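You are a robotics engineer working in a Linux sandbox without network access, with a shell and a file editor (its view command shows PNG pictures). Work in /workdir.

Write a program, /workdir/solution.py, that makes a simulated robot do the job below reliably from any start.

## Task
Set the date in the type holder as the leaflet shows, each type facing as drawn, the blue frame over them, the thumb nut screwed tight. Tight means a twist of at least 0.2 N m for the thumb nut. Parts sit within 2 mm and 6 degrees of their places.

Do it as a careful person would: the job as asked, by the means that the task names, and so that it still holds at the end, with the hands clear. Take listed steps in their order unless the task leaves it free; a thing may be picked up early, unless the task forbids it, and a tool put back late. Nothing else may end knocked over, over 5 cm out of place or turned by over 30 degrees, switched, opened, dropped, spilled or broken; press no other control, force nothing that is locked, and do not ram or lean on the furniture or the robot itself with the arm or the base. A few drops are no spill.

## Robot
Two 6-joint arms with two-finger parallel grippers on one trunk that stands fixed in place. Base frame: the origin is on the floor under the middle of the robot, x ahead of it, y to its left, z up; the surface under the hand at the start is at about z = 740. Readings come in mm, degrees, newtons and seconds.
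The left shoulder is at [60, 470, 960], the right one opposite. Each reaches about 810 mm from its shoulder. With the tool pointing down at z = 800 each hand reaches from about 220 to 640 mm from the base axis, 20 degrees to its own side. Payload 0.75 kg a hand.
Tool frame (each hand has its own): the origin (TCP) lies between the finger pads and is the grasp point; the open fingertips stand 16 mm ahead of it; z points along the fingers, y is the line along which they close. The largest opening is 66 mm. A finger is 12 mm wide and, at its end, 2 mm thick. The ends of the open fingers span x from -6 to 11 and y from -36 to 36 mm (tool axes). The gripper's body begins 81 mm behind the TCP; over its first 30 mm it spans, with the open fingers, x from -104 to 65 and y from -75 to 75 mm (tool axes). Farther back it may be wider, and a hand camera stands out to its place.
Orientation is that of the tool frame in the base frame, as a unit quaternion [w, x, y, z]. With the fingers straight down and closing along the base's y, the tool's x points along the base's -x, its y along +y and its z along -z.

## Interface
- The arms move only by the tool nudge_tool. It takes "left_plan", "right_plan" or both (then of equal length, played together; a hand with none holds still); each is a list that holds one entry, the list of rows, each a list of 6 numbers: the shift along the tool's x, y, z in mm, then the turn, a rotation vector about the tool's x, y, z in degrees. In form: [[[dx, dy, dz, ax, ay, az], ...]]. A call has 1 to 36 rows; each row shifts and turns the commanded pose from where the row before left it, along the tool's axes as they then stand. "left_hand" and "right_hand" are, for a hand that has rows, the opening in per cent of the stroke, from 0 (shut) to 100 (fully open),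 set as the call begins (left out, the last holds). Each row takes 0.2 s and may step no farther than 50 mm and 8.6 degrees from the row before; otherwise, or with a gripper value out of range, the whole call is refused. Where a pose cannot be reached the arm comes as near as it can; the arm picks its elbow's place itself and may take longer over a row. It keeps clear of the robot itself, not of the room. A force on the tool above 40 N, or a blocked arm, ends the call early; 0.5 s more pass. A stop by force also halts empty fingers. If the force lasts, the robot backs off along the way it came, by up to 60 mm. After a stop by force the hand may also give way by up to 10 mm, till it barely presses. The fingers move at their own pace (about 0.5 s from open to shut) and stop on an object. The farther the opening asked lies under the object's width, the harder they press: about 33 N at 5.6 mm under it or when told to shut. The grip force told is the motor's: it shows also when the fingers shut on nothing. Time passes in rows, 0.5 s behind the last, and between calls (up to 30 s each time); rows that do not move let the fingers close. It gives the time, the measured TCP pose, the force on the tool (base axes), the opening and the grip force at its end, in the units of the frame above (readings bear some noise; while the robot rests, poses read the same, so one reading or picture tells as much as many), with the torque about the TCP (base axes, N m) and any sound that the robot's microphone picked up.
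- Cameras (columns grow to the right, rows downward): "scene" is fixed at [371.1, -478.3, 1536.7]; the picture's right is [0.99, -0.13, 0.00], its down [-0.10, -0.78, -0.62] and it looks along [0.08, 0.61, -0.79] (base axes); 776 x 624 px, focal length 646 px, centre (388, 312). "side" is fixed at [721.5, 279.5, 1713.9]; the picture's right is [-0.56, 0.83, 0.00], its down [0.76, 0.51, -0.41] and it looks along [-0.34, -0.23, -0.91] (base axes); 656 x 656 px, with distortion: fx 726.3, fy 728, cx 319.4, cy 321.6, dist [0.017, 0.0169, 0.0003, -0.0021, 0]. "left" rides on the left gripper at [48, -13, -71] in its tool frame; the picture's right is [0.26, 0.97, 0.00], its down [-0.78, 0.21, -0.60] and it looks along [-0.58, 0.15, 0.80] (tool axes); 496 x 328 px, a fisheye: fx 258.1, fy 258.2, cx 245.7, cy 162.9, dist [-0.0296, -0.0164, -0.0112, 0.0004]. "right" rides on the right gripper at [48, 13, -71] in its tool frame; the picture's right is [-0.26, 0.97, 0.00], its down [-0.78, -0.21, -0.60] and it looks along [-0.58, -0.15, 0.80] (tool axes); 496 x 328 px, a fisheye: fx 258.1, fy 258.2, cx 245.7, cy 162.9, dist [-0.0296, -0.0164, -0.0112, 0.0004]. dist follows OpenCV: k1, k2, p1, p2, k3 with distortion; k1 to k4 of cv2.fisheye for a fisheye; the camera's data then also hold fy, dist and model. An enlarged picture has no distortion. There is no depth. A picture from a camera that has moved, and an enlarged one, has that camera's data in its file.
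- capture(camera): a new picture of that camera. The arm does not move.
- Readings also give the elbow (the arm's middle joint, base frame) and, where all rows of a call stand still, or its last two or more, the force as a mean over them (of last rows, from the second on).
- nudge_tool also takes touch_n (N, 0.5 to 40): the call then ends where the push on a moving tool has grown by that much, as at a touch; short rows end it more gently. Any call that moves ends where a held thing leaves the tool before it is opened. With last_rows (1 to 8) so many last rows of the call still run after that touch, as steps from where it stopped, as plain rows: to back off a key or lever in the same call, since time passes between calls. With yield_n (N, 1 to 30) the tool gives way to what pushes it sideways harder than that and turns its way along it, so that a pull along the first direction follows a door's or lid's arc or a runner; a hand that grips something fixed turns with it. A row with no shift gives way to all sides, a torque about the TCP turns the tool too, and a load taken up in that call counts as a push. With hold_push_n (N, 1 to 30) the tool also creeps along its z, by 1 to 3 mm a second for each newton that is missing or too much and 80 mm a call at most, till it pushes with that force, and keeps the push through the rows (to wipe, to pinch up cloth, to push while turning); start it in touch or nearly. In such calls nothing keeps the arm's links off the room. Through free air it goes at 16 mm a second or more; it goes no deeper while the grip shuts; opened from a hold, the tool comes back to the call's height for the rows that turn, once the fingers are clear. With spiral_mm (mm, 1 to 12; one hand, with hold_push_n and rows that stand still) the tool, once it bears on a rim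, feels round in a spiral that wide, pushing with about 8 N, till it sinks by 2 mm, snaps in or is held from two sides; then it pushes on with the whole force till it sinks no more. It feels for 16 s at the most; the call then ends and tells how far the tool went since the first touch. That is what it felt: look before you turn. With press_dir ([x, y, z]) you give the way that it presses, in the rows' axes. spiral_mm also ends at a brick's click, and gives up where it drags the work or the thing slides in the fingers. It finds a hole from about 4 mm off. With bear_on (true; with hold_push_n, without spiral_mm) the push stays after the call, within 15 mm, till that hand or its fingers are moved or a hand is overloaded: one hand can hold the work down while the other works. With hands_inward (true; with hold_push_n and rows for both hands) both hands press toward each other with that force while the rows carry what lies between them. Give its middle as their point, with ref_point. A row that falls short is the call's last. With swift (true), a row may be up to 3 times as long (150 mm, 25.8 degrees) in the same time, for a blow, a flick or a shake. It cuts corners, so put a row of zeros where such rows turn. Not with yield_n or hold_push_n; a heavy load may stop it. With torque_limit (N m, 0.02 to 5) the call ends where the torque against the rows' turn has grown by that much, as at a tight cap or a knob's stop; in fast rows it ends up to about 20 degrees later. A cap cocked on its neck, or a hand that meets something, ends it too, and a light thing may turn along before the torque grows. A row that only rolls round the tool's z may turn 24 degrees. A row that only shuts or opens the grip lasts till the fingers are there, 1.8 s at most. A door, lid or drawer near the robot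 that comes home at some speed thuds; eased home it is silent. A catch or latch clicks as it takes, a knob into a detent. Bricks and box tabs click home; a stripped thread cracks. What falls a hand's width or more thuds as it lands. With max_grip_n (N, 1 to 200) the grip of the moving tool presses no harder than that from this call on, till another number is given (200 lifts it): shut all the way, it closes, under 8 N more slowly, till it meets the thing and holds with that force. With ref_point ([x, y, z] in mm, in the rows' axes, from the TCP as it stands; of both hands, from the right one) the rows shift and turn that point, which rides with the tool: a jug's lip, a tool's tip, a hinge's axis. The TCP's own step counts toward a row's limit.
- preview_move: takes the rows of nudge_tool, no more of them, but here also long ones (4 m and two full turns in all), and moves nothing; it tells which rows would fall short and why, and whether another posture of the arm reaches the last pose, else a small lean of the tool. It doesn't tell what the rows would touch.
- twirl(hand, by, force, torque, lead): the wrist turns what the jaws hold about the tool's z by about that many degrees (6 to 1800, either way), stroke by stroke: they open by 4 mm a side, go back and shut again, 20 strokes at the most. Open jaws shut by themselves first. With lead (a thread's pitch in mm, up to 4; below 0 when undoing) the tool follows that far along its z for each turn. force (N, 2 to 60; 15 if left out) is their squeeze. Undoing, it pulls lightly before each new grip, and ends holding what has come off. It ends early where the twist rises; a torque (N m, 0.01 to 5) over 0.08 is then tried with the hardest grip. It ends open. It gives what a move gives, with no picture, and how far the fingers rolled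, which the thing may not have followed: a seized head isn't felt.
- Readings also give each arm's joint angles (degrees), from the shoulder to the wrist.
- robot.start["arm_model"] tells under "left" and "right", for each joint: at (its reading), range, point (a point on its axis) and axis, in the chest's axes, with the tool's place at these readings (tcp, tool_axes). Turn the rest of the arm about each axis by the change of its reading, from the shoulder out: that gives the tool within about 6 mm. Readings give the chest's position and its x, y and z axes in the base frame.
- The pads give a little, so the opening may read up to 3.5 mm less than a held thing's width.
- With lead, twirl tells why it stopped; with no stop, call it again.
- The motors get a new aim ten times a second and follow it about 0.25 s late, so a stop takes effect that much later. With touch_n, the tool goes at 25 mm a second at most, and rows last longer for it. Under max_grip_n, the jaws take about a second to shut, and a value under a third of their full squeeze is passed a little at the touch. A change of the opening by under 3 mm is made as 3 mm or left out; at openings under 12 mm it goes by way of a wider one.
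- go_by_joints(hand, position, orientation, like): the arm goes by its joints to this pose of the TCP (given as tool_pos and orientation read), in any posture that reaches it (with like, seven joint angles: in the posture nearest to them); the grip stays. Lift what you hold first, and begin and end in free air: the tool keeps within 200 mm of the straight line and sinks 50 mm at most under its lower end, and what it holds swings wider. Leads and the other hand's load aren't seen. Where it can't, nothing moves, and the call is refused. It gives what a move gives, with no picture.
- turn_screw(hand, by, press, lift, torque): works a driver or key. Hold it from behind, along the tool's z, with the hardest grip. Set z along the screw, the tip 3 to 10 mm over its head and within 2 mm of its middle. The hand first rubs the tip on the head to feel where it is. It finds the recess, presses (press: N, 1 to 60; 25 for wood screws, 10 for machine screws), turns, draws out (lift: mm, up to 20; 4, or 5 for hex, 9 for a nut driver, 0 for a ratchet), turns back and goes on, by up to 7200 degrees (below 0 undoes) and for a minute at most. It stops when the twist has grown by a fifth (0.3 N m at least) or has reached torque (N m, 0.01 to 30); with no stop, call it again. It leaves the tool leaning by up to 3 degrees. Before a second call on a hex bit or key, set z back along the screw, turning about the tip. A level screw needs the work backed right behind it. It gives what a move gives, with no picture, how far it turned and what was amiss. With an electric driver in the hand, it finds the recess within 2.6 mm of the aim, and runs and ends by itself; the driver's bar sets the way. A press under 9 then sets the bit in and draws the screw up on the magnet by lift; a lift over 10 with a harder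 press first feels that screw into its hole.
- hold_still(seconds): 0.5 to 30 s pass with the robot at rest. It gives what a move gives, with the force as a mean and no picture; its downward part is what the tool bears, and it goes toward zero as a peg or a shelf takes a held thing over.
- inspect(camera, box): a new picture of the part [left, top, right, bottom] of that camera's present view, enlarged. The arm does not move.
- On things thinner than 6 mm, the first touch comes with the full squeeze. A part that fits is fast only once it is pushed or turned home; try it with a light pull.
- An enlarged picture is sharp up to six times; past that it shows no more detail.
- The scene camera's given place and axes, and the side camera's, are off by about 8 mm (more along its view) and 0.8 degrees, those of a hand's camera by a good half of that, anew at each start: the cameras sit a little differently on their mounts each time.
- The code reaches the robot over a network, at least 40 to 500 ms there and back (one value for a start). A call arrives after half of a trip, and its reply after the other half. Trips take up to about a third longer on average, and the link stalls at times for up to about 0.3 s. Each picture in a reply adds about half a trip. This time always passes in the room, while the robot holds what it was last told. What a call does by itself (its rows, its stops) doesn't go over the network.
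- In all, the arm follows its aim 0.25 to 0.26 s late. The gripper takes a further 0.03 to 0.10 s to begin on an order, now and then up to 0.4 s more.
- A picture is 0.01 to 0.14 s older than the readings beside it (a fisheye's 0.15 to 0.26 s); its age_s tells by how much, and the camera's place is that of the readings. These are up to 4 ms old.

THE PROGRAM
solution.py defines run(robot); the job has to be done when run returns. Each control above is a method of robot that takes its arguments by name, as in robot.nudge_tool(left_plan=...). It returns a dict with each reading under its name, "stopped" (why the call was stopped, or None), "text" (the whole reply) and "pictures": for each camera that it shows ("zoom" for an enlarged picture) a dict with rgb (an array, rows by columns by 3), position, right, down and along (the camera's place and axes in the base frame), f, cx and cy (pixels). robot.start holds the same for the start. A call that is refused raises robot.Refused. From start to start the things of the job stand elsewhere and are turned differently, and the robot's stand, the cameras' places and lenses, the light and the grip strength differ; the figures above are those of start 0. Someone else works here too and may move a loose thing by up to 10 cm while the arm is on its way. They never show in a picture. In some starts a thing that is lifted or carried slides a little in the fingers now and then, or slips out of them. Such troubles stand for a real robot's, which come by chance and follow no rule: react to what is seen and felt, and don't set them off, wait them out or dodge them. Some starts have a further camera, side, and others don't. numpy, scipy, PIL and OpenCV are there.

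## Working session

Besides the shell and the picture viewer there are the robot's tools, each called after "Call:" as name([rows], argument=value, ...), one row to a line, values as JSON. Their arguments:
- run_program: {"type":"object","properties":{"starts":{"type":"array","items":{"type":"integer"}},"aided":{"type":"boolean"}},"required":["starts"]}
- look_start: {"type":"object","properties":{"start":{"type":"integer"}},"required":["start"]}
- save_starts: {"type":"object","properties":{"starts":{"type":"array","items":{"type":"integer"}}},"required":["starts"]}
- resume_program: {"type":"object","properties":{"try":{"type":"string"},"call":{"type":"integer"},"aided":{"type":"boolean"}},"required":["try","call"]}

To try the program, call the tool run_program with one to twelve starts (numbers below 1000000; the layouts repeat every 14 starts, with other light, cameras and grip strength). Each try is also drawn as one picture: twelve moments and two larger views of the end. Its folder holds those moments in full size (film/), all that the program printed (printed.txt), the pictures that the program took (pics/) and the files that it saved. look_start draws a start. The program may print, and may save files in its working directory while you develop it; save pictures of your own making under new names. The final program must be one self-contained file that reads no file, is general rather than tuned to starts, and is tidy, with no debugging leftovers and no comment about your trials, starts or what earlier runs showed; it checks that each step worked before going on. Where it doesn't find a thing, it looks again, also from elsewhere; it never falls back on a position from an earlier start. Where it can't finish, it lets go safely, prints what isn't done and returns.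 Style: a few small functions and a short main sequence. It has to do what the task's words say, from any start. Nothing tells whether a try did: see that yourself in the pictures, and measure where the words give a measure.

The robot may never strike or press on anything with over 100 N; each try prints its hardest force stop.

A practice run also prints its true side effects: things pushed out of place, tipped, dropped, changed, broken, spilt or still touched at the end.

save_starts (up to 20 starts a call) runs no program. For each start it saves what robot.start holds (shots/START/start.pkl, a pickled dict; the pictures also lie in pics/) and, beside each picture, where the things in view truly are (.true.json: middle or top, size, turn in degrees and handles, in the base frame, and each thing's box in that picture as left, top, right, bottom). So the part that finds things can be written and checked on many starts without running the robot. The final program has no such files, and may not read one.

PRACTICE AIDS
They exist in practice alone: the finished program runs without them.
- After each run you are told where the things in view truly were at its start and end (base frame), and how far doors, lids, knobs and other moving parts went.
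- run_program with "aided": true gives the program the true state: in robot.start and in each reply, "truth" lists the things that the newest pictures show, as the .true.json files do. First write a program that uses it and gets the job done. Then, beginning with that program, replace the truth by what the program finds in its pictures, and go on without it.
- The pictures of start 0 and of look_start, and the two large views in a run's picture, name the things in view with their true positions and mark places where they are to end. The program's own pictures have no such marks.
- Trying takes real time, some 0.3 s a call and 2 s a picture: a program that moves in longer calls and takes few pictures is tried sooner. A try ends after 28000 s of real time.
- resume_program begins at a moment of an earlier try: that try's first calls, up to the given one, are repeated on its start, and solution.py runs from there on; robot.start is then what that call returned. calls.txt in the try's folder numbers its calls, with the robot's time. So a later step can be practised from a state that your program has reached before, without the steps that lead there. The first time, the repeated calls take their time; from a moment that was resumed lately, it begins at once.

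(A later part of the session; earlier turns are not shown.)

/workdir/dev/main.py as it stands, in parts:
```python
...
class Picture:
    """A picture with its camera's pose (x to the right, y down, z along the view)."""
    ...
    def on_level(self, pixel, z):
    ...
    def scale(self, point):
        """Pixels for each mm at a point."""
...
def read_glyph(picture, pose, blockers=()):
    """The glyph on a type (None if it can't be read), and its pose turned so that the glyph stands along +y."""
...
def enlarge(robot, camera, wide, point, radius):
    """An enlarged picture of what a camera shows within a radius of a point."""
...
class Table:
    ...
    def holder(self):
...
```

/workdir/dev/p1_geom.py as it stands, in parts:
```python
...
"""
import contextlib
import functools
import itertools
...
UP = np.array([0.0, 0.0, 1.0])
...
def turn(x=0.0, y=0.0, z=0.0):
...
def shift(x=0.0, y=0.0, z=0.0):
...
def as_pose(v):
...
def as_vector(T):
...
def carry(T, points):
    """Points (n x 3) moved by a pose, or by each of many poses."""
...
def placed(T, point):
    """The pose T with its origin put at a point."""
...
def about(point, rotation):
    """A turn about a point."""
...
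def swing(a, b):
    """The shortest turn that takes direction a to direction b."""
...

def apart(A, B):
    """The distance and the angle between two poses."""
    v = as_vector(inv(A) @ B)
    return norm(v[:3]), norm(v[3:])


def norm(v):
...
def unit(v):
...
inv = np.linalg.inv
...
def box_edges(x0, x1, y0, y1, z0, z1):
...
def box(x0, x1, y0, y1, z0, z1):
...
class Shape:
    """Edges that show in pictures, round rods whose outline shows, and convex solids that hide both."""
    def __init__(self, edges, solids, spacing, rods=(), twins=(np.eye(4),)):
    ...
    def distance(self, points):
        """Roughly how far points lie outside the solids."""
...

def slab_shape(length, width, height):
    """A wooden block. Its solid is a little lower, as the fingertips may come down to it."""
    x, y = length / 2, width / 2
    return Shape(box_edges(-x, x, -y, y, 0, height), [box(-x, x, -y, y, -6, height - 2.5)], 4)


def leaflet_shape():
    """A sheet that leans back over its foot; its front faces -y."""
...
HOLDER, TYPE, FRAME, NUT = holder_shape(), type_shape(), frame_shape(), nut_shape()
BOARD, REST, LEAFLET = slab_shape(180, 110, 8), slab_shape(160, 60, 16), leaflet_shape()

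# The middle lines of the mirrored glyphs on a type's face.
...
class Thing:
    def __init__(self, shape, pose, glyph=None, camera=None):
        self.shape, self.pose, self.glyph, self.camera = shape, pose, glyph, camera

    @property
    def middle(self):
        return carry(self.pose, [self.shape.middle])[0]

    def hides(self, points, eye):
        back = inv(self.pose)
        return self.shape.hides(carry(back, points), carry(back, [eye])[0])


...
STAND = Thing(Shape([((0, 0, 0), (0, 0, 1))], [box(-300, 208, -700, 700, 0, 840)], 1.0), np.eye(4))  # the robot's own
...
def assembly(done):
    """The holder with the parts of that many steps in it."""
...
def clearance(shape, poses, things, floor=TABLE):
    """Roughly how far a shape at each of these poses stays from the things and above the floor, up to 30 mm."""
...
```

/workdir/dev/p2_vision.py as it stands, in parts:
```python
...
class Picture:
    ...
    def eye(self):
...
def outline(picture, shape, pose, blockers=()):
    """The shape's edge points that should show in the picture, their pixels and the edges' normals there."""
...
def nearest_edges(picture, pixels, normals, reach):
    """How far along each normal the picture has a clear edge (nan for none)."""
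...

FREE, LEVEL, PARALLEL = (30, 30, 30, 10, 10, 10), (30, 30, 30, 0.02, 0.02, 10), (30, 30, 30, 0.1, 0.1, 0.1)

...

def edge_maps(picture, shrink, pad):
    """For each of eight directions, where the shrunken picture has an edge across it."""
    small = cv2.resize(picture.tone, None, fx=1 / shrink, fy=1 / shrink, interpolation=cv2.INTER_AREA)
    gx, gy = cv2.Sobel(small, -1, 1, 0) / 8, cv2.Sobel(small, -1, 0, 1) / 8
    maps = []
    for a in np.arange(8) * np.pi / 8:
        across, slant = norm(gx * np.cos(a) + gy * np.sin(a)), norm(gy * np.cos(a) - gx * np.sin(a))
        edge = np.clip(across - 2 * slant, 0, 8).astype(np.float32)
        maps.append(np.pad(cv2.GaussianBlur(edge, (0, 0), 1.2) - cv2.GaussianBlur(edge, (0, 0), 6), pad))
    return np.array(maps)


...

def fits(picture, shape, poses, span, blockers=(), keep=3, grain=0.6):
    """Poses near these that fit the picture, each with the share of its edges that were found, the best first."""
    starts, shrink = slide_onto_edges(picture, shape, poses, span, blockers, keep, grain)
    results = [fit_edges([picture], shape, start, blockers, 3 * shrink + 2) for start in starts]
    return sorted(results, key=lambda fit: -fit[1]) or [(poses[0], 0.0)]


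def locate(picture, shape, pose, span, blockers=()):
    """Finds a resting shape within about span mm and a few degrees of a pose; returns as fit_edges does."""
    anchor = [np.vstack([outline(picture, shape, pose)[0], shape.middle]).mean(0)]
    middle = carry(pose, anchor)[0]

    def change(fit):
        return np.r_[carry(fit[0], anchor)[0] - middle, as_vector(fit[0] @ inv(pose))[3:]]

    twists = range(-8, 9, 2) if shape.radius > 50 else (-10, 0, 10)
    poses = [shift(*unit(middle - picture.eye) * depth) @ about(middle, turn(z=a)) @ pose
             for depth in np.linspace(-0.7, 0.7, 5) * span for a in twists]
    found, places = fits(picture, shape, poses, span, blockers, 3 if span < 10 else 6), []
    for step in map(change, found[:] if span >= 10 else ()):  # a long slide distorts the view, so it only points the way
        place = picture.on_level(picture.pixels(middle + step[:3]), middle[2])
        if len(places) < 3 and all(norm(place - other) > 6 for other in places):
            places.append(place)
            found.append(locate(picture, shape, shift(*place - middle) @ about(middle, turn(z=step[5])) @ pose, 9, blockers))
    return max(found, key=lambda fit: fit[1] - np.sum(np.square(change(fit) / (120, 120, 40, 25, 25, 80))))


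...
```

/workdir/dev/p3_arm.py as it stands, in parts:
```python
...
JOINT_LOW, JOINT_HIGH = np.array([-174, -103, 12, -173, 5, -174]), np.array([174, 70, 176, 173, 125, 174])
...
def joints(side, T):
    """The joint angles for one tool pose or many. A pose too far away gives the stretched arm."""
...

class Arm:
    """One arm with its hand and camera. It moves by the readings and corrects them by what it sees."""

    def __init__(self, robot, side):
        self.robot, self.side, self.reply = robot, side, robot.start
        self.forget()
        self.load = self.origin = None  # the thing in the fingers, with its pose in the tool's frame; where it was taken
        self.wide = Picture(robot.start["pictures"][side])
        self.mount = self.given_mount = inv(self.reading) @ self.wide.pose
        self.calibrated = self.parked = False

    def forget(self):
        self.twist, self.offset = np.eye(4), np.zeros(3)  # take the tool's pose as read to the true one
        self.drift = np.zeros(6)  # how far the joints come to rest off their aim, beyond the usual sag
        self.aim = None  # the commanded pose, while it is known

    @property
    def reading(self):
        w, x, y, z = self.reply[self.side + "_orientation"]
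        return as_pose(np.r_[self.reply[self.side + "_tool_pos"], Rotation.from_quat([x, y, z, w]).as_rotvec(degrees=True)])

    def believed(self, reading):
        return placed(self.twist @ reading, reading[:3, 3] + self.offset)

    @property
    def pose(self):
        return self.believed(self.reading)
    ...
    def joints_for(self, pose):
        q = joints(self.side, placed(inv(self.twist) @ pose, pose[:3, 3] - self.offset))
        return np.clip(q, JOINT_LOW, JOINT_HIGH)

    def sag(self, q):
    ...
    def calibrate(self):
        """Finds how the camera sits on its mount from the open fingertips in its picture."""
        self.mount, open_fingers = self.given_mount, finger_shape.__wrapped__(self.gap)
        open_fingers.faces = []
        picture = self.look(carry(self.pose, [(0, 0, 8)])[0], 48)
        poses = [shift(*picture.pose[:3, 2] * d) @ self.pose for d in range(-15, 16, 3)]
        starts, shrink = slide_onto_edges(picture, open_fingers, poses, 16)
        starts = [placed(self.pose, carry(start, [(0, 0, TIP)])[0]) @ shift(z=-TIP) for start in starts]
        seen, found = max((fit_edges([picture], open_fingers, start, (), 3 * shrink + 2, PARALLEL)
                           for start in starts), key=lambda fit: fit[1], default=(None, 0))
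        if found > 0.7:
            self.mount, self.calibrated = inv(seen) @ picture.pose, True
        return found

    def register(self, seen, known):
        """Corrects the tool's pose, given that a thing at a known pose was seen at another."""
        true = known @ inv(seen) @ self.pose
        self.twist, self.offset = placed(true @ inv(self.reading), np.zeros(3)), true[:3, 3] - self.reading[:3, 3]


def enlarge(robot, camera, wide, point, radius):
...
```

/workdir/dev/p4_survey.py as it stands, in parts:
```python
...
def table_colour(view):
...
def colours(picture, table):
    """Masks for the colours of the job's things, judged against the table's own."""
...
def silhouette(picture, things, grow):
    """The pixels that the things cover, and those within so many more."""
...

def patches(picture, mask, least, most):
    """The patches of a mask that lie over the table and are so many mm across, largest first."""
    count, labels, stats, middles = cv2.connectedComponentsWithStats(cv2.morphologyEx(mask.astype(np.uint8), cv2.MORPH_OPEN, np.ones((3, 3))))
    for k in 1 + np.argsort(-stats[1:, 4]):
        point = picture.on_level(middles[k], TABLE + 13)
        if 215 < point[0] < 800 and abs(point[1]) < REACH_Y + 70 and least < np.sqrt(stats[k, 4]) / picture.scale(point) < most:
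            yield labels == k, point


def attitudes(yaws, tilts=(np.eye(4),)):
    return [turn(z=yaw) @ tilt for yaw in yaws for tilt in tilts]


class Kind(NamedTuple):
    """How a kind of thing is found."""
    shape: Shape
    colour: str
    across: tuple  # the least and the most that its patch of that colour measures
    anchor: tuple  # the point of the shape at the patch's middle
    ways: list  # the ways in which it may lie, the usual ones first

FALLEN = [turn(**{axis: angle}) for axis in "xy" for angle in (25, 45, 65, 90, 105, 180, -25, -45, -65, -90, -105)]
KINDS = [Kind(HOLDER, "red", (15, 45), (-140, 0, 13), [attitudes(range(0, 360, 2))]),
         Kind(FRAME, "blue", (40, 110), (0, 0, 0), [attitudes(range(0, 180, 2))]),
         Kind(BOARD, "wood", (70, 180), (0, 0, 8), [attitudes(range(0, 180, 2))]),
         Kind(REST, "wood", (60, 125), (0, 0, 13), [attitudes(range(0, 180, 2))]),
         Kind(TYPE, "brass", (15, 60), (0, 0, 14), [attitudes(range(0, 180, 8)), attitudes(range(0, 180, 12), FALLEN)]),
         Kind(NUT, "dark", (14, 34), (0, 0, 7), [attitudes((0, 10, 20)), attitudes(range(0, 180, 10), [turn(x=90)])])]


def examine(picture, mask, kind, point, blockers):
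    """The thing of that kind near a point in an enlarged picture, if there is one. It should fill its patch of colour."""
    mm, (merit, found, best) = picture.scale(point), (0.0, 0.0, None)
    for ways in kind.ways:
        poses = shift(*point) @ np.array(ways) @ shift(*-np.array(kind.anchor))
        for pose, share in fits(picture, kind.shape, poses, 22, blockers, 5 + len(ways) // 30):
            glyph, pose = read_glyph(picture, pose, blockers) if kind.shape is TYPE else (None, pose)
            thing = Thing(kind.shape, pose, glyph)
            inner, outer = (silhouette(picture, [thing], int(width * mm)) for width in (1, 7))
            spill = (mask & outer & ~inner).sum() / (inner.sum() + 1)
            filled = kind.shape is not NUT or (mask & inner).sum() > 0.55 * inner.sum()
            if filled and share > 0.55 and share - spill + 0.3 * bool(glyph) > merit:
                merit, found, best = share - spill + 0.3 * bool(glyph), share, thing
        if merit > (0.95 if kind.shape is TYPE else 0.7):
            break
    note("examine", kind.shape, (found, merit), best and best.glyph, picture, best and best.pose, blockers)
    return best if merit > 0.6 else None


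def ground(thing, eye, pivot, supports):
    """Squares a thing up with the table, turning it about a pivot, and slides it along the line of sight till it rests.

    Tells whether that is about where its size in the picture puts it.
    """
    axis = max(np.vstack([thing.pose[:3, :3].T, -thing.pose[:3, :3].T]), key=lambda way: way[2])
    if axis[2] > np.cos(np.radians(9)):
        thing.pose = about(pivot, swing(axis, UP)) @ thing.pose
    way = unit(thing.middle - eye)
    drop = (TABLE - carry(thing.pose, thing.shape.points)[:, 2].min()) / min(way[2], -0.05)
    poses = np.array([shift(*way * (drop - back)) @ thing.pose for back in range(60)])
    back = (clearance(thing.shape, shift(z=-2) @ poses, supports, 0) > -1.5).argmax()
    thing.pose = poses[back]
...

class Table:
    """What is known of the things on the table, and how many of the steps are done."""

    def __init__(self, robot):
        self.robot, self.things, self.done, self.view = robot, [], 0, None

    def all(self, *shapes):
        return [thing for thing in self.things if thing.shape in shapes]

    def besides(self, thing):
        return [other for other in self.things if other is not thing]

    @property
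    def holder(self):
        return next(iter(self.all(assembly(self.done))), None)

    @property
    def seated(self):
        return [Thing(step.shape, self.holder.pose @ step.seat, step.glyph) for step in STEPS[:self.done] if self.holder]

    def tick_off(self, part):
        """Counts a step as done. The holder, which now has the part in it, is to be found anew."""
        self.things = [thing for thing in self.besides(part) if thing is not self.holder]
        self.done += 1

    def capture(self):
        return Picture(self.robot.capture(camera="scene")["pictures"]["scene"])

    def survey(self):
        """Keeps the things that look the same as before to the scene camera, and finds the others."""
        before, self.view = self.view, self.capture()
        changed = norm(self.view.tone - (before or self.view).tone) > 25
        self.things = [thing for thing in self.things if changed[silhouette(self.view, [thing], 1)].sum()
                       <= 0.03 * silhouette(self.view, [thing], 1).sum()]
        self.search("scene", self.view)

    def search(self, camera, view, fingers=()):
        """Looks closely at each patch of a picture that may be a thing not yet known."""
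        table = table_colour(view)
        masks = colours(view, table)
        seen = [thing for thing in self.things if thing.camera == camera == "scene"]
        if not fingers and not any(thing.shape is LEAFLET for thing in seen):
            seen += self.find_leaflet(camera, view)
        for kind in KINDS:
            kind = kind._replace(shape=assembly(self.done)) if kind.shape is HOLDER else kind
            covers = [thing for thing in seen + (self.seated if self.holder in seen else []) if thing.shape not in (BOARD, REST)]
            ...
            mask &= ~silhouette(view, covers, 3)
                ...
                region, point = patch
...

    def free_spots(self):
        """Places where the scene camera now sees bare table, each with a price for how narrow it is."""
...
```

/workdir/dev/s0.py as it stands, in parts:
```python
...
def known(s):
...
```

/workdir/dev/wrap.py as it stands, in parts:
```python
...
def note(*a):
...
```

```bash
cd /workdir/dev; python3 - <<'E'
import re
def sub(f,a,b,n=1):
    s=open(f).read();assert s.count(a)>=1,(f,a);s=s.replace(a,b) if n==0 else s.replace(a,b,n);open(f,'w').write(s)
f='p1_geom.py'
sub(f,'''def slab_shape(length, width, height):
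    """A wooden block. Its solid is a little lower, as the fingertips may come down to it."""
    x, y = length / 2, width / 2
    return Shape(box_edges(-x, x, -y, y, 0, height), [box(-x, x, -y, y, -6, height - 2.5)], 4)
''','''def wooden_shape(*blocks):
    """The solids are a little lower than the blocks, as the fingertips may come down to them."""
    edges = [edge for block in blocks for edge in box_edges(*block)]
    return Shape(edges, [box(*block[:4], -6, block[5] - 2.5) for block in blocks], 4)
''')
sub(f,'''BOARD, REST, LEAFLET = slab_shape(180, 110, 8), slab_shape(160, 60, 16), leaflet_shape()
''','''BOARD, LEAFLET = wooden_shape((-90, 90, -55, 55, 0, 8)), leaflet_shape()
REST = wooden_shape((-80, 80, -30, 30, 0, 4), (-75, -65, -15, 15, 4, 16), (65, 75, -15, 15, 4, 16))
''')
sub(f,'''    def __init__(self, shape, pose, glyph=None, camera=None):
        self.shape, self.pose, self.glyph, self.camera = shape, pose, glyph, camera
''','''    def __init__(self, shape, pose, glyph=None):
        self.shape, self.pose, self.glyph = shape, pose, glyph
        self.doubted = False  # whether a hand's camera should have a look at it first
''')
sub(f,'''def apart(A, B):''','''def levelled(T, point):
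    """The pose turned about a point till the axis nearest to the vertical is vertical."""
    axis = max(np.vstack([T[:3, :3].T, -T[:3, :3].T]), key=lambda way: way[2])
    return about(point, swing(axis, UP)) @ T


def apart(A, B):''')
f='p2_vision.py'
s=open(f).read()
a=s.index('FREE, LEVEL, PARALLEL =');b=s.index('def edge_maps')
s=s[:a]+'''# How far the six numbers of a pose may be off: as they like, with the tilt known, with the whole turn known.
FREE, LEVEL, PARALLEL = (30, 30, 30, 10, 10, 10), (30, 30, 30, 0.04, 0.04, 10), (30, 30, 30, 0.1, 0.1, 0.1)
NUDGES = np.array([as_pose(v) for v in 0.01 * np.eye(6)])


def fit_edges(picture, shape, pose, blockers, reach, trust=FREE, prior=None):
    """Moves the shape till its edges lie on those of the picture, searching that many pixels wide at first.

    The trust is put in the prior pose, or else the given one. Returns the pose and the share of the edges found.
    """
    first, prior, stiff = pose, pose if prior is None else prior, 1 / np.square(trust)
    for width in np.r_[np.geomspace(reach, 2.5, 6), 2.0, 2.0]:
        points, pixels, normals = outline(picture, shape, pose, blockers)
        if len(points) < 20:
            return first, 0.0
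        miss = nearest_edges(picture, pixels, normals, width)
        J = ((picture.pixels(carry(pose @ NUDGES, points)) - pixels) * normals).sum(2).T[np.isfinite(miss)] / 0.01
        miss, step = miss[np.isfinite(miss)], np.zeros(6)
        for _ in range(6):
            weighted = J.T / (1 + ((miss - J @ step) / (0.25 * width)) ** 2)
            step = np.linalg.solve(weighted @ J + np.diag(stiff), weighted @ miss - stiff * as_vector(inv(prior) @ pose))
        pose = pose @ as_pose(step)
    return pose, np.sum(np.abs(miss - J @ step) < 1.3) / len(points)


'''+s[b:]
s=s.replace('''def fits(picture, shape, poses, span, blockers=(), keep=3, grain=0.6):''','''def fits(picture, shape, poses, span, blockers=(), keep=3, grain=0.6, trust=FREE, prior=None):''')
s=s.replace('''fit_edges([picture], shape, start, blockers, 3 * shrink + 2) for start in starts]''','''fit_edges(picture, shape, start, blockers, 3 * shrink + 2, trust, prior) for start in starts]''')
s=s.replace('''def locate(picture, shape, pose, span, blockers=()):''','''def locate(picture, shape, pose, span, blockers, trust=FREE):''')
s=s.replace('''    found, places = fits(picture, shape, poses, span, blockers, 3 if span < 10 else 6), []''','''    found, places = fits(picture, shape, poses, span, blockers, 3 if span < 10 else 6, trust=trust, prior=pose), []''')
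s=s.replace('''            found.append(locate(picture, shape, shift(*place - middle) @ about(middle, turn(z=step[5])) @ pose, 9, blockers))''','''            guess = shift(*place - middle) @ about(middle, turn(z=step[5])) @ pose
            found.append(locate(picture, shape, guess, 9, blockers, trust))''')
open(f,'w').write(s)
E
grep -n "fit_edges" p*.py
```

```text
p2_vision.py:89:def fit_edges(picture, shape, pose, blockers, reach, trust=FREE, prior=None):
p2_vision.py:152:    results = [fit_edges(picture, shape, start, blockers, 3 * shrink + 2, trust, prior) for start in starts]
p2_vision.py:157:    """Finds a resting shape within about span mm and a few degrees of a pose; returns as fit_edges does."""
p3_arm.py:219:        seen, found = max((fit_edges([picture], open_fingers, start, (), 3 * shrink + 2, PARALLEL)
p6_work.py:25:    pose, found = fit_edges([picture], shape, expected, [arm.fingers], 7, LEVEL if shape is NUT else FREE)
p6_work.py:29:        slipped = [fit_edges([picture], shape, start, [arm.fingers], 3 * shrink + 2) for start in starts]
```

```bash
cd /workdir/dev; cat > ed.py <<'E'
def sub(f,a,b):
    f='/workdir/dev/'+f;s=open(f).read();assert s.count(a)==1,(f,s.count(a),a);open(f,'w').write(s.replace(a,b))
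def span(f,a,b,new):
    """replace from a up to (not including) b; b=None: to the end"""
    f='/workdir/dev/'+f;s=open(f).read();assert s.count(a)==1,(f,s.count(a),a);i=s.index(a);j=len(s) if b is None else s.index(b,i)
    open(f,'w').write(s[:i]+new+s[j:])
E
python3 - <<'E'
from ed import *
f='p3_arm.py'
span(f,'class Arm:','    @property\n    def reading','''class Arm:
    """One arm with its hand and camera. It moves by the readings, corrected by a bearing on the holder."""

    def __init__(self, robot, side):
        self.robot, self.side, self.reply = robot, side, robot.start
        self.twist, self.offset = np.eye(4), np.zeros(3)  # take the tool's pose as read to the true one
        self.forget()
        self.load = self.origin = None  # the thing in the fingers, with its pose in the tool's frame; where it was taken
        self.setbacks = collections.Counter()  # how often each grasp has failed in this step
        self.wide = Picture(robot.start["pictures"][side])
        self.mount = self.given_mount = inv(self.reading) @ self.wide.pose
        self.calibrated = self.parked = False

    def forget(self):
        self.drift = np.zeros(6)  # how far the joints come to rest off their aim, beyond the usual sag
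        self.aim = None  # the commanded pose, while it is known
        self.landmark = None  # where the holder stood at the last bearing

''')
sub(f,'''    @property
    def pose(self):
        return self.believed(self.reading)
''','''    def as_read(self, poses):
        read = inv(self.twist) @ poses
        read[..., :3, 3] = poses[..., :3, 3] - self.offset
        return read

    @property
    def pose(self):
        return self.believed(self.reading)
''')
sub(f,'''        q = joints(self.side, placed(inv(self.twist) @ pose, pose[:3, 3] - self.offset))
        return np.clip(q, JOINT_LOW, JOINT_HIGH)
''','''        return np.clip(joints(self.side, self.as_read(pose)), JOINT_LOW, JOINT_HIGH)
''')
sub(f,'fit_edges([picture], open_fingers','fit_edges(picture, open_fingers')
sub(f,'''            self.mount, self.calibrated = inv(seen) @ picture.pose, True
        return found
''','''            self.mount, self.calibrated = inv(seen) @ picture.pose, True
        note("calibrate", self.side, found)
''')
sub(f,'''true[:3, 3] - self.reading[:3, 3]
''','''true[:3, 3] - self.reading[:3, 3]
        self.landmark, STAND.pose = known, shift(*self.offset)
''')
sub('p1_geom.py','import contextlib\n','import collections\nimport contextlib\n')
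E
```

```text
(no output)
```

```bash
cd /workdir/dev; python3 - <<'E'
from ed import *
f='p4_survey.py'
span(f,'def patches(','def attitudes','''def patches(picture, mask, least, most):
    """The patches of a mask that lie over the table and are so many mm across, with their middles, largest first."""
    solid = cv2.morphologyEx(mask.astype(np.uint8), cv2.MORPH_OPEN, np.ones((3, 3)))
    _, labels, stats, middles = cv2.connectedComponentsWithStats(solid)
    for k in 1 + np.argsort(-stats[1:, 4]):
        point = picture.on_level(middles[k], TABLE + 13)
        across = np.sqrt(stats[k, 4]) / picture.scale(point)
        if 215 < point[0] < 800 and abs(point[1]) < REACH_Y + 70 and least < across < most:
            yield labels == k, middles[k]


def meeting_point(picture, pixel, supports):
    """Where the line of sight through a pixel comes near one of the supports, or else the table."""
    points = np.linspace(picture.on_level(pixel, TABLE + 55), picture.on_level(pixel, TABLE + 13), 22)
    near = [thing.shape.distance(carry(inv(thing.pose), points)) < 7 for thing in supports]
    return points[np.any([*near, np.arange(22) == 21], axis=0).argmax()]


''')
span(f,'FALLEN = [','class Table:','''FALLEN = [turn(**{axis: angle}) for axis in "xy" for angle in (25, 45, 65, 90, 105, 180, -25, -45, -65, -90, -105)]
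PROPPED = [turn(x=x) @ turn(y=y) for x in (0, 20, -20, 40, -40) for y in (0, 9, -9) if x or y]
FLAT = attitudes(range(0, 180, 2))
KINDS = [Kind(HOLDER, "red", (15, 45), (-140, 0, 13), [attitudes(range(0, 360, 2))]),
         Kind(FRAME, "blue", (35, 110), (0, 0, 0), [FLAT, attitudes(range(0, 180, 4), PROPPED)]),
         Kind(BOARD, "wood", (70, 180), (0, 0, 8), [FLAT]),
         Kind(REST, "wood", (60, 125), (0, 0, 8), [FLAT]),
         Kind(TYPE, "brass", (13, 60), (0, 0, 14), [attitudes(range(0, 180, 8)), attitudes(range(0, 180, 12), FALLEN)]),
         Kind(NUT, "dark", (14, 34), (0, 0, 7), [attitudes((0, 10, 20)), attitudes(range(0, 360, 15), FALLEN[:4])])]


def examine(picture, mask, kind, point, blockers):
    """The thing of that kind near a point in an enlarged picture, if there is one. It should fill its patch of colour."""
    mm, merit, best = picture.scale(point), 0.6, None
    for ways in kind.ways:
        poses = shift(*point) @ np.array(ways) @ shift(*-np.array(kind.anchor))
        for pose, found in fits(picture, kind.shape, poses, 22, blockers, 5 + len(ways) // 30):
            glyph, pose = read_glyph(picture, pose, blockers) if kind.shape is TYPE else (None, pose)
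            thing = Thing(kind.shape, pose, glyph)
            inner, outer = (silhouette(picture, [thing], int(width * mm)) for width in (1, 7))
            spill = (mask & outer & ~inner).sum() / (inner.sum() + 1)
            filled = kind.shape is not NUT or (mask & inner).sum() > 0.55 * inner.sum()
            shown = len(outline(picture, kind.shape, pose, blockers)[0]) > 0.4 * len(outline(picture, kind.shape, pose)[0])
            if filled and shown and found > 0.55 and found - spill + 0.3 * bool(glyph) > merit:
                merit, best = found - spill + 0.3 * bool(glyph), thing
        if merit > (0.95 if kind.shape is TYPE else 0.7):
            break
    note("examine", kind.shape, merit, best and best.glyph, picture, best and best.pose, blockers)
    return best


def ground(thing, eye, supports):
    """Squares a thing up with the table and slides it along the line of sight till it rests.

    Tells whether that is about where its size in the picture puts it.
    """
    level, way = levelled(thing.pose, thing.middle), unit(thing.middle - eye)
    thing.pose = level if apart(level, thing.pose)[1] < 9 else thing.pose
    drop = (TABLE - carry(thing.pose, thing.shape.points)[:, 2].min()) / min(way[2], -0.05)
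    poses = np.array([shift(*way * (drop - back)) @ thing.pose for back in range(80)])
    free = clearance(thing.shape, shift(z=-4.5) @ poses, supports, 0) > -4
    back = min(np.flatnonzero(np.diff(np.r_[0, free]) > 0), key=lambda back: abs(drop - back), default=0)
    thing.pose = poses[back]
    return abs(drop - back) < 25 + 0.1 * norm(thing.middle - eye)


''')
span(f,'class Table:','    def free_spots','''class Table:
    """The arms, what is known of the things on the table, and how many of the steps are done."""

    def __init__(self, robot):
        self.robot, self.arms = robot, [Arm(robot, side) for side in SHOULDER]
        self.things, self.done = [], 0
        self.view = None  # the scene camera's picture at the last survey
        self.clues = []  # where that picture has the next part's colour but no part was made out
        self.wary = False  # whether something has gone wrong in this step

    def all(self, *shapes):
        return [thing for thing in self.things if thing.shape in shapes]

    def besides(self, thing):
        return [other for other in self.things if other is not thing]

    @property
    def step(self):
        return STEPS[self.done]

    @property
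    def holder(self):
        return next(iter(self.all(assembly(self.done))), None)

    @property
    def seated(self):
        return [Thing(step.shape, self.holder.pose @ step.seat) for step in STEPS[:self.done] if self.holder]

    def tick_off(self, part):
        """Counts a step as done. The holder, which now has the part in it, is to be found anew."""
        self.things = [thing for thing in self.besides(part) if thing is not self.holder]
        self.done, self.wary = self.done + 1, False
        for arm in self.arms:
            arm.setbacks.clear()

    def capture(self):
        return Picture(self.robot.capture(camera="scene")["pictures"]["scene"])

    def survey(self):
        """Keeps the things that look the same as before to the scene camera, and finds the others."""
        before, self.view = self.view, self.capture()
        changed = norm(self.view.tone - (before or self.view).tone) > 25
        self.things = [thing for thing in self.things if before and changed[silhouette(self.view, [thing], 1)].sum()
                       <= 0.03 * silhouette(self.view, [thing], 1).sum()]
        if not self.all(LEAFLET):
            self.find_leaflet()
        self.clues = self.search("scene", self.view)

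    def find_leaflet(self):
        places = itertools.product(range(680, 900, 50), range(-250, 251, 50), range(-120, -59, 4))
        poses = [shift(x, y, TABLE) @ turn(z=yaw) for x, y, yaw in places]
        pose, found = fits(self.view, LEAFLET, poses, 40, keep=8, grain=3.5)[0]
        note("examine", LEAFLET, found, None, self.view, pose, [])
        if found > 0.7 and ground(leaflet := Thing(LEAFLET, pose), self.view.eye, []):
            self.things.append(leaflet)

    def search(self, camera, view, fingers=()):
        """Looks closely at each patch of a picture that may be a thing not yet known. Returns the clues that are left."""
        table, clues = table_colour(view), []
        masks = colours(view, table)
        for kind in KINDS:
            kind = kind._replace(shape=assembly(self.done)) if kind.shape is HOLDER else kind
            known = [thing for thing in self.things if not (fingers and thing.doubted)]
            bases = (BOARD, REST, FRAME, assembly(self.done))
            supports = [thing for thing in known if thing.shape in bases and kind.shape in (TYPE, NUT, FRAME)]
            beneath = bases[:2] if kind.shape is NUT and self.step.shape is not NUT else bases if supports else ()
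            covers = [thing for thing in known + self.seated if thing.shape not in beneath] + list(fingers)
            mask = cv2.morphologyEx(masks[kind.colour].astype(np.uint8), cv2.MORPH_CLOSE, np.ones((3, 3))) > 0
            mask &= ~silhouette(view, covers, 3)
            wanted = kind.shape is TYPE or all(thing.shape is not kind.shape for thing in known)
            while wanted and (patch := next(patches(view, mask, *kind.across), None)):
                region, point = patch[0], meeting_point(view, patch[1], supports)
                picture = enlarge(self.robot, camera, view, point, norm(kind.shape.corners - kind.anchor).max() + 26)
                unknown = colours(picture, table)[kind.colour] & ~silhouette(picture, covers, 6)
                thing = examine(picture, unknown, kind, point, [*known, *fingers])
                if thing and (region & silhouette(view, [thing], 2)).sum() > 0.25 * region.sum():
                    region = silhouette(view, [thing], 3)
                    if self.admit(thing, view, masks["wood"], supports):
                        known.append(thing)
                        wanted = kind.shape is TYPE
                elif kind.shape is self.step.shape:
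                    clues.append(point)
                mask &= ~region
        return clues

    def admit(self, thing, view, wood, supports):
        """Puts a thing that was seen on the list, in place of a doubted one, unless it is known or can't be there."""
        on_rest = thing.shape is FRAME and thing.pose[2, 2] > 0.98 and wood[silhouette(view, [thing], 8)].mean() > 0.05
        if on_rest and not self.all(REST):
            rest = Thing(REST, thing.pose @ shift(z=-16))
            if not ground(rest, view.eye, []):
                return False
            self.things.append(rest)
            thing.pose = rest.pose @ shift(z=16)
        elif not ground(thing, view.eye, supports):
            return False
        twins = [old for old in self.things + self.seated if old.shape is thing.shape and (
            thing.shape is not TYPE or norm(old.middle - thing.middle) < (35 if old.doubted or old.glyph and old.glyph == thing.glyph else 14))]
        if not all(old.doubted for old in twins):
            return False
        unread = thing.shape is TYPE and not thing.glyph
        sought = (thing.shape, thing.glyph) == (self.step.shape, self.step.glyph)
        thing.doubted = (unread or sought and self.wary) and norm(thing.middle - view.eye) > 330
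        self.things = [old for old in self.things if old not in twins] + [thing]
        return True

''')
E
```

```text
(no output)
```

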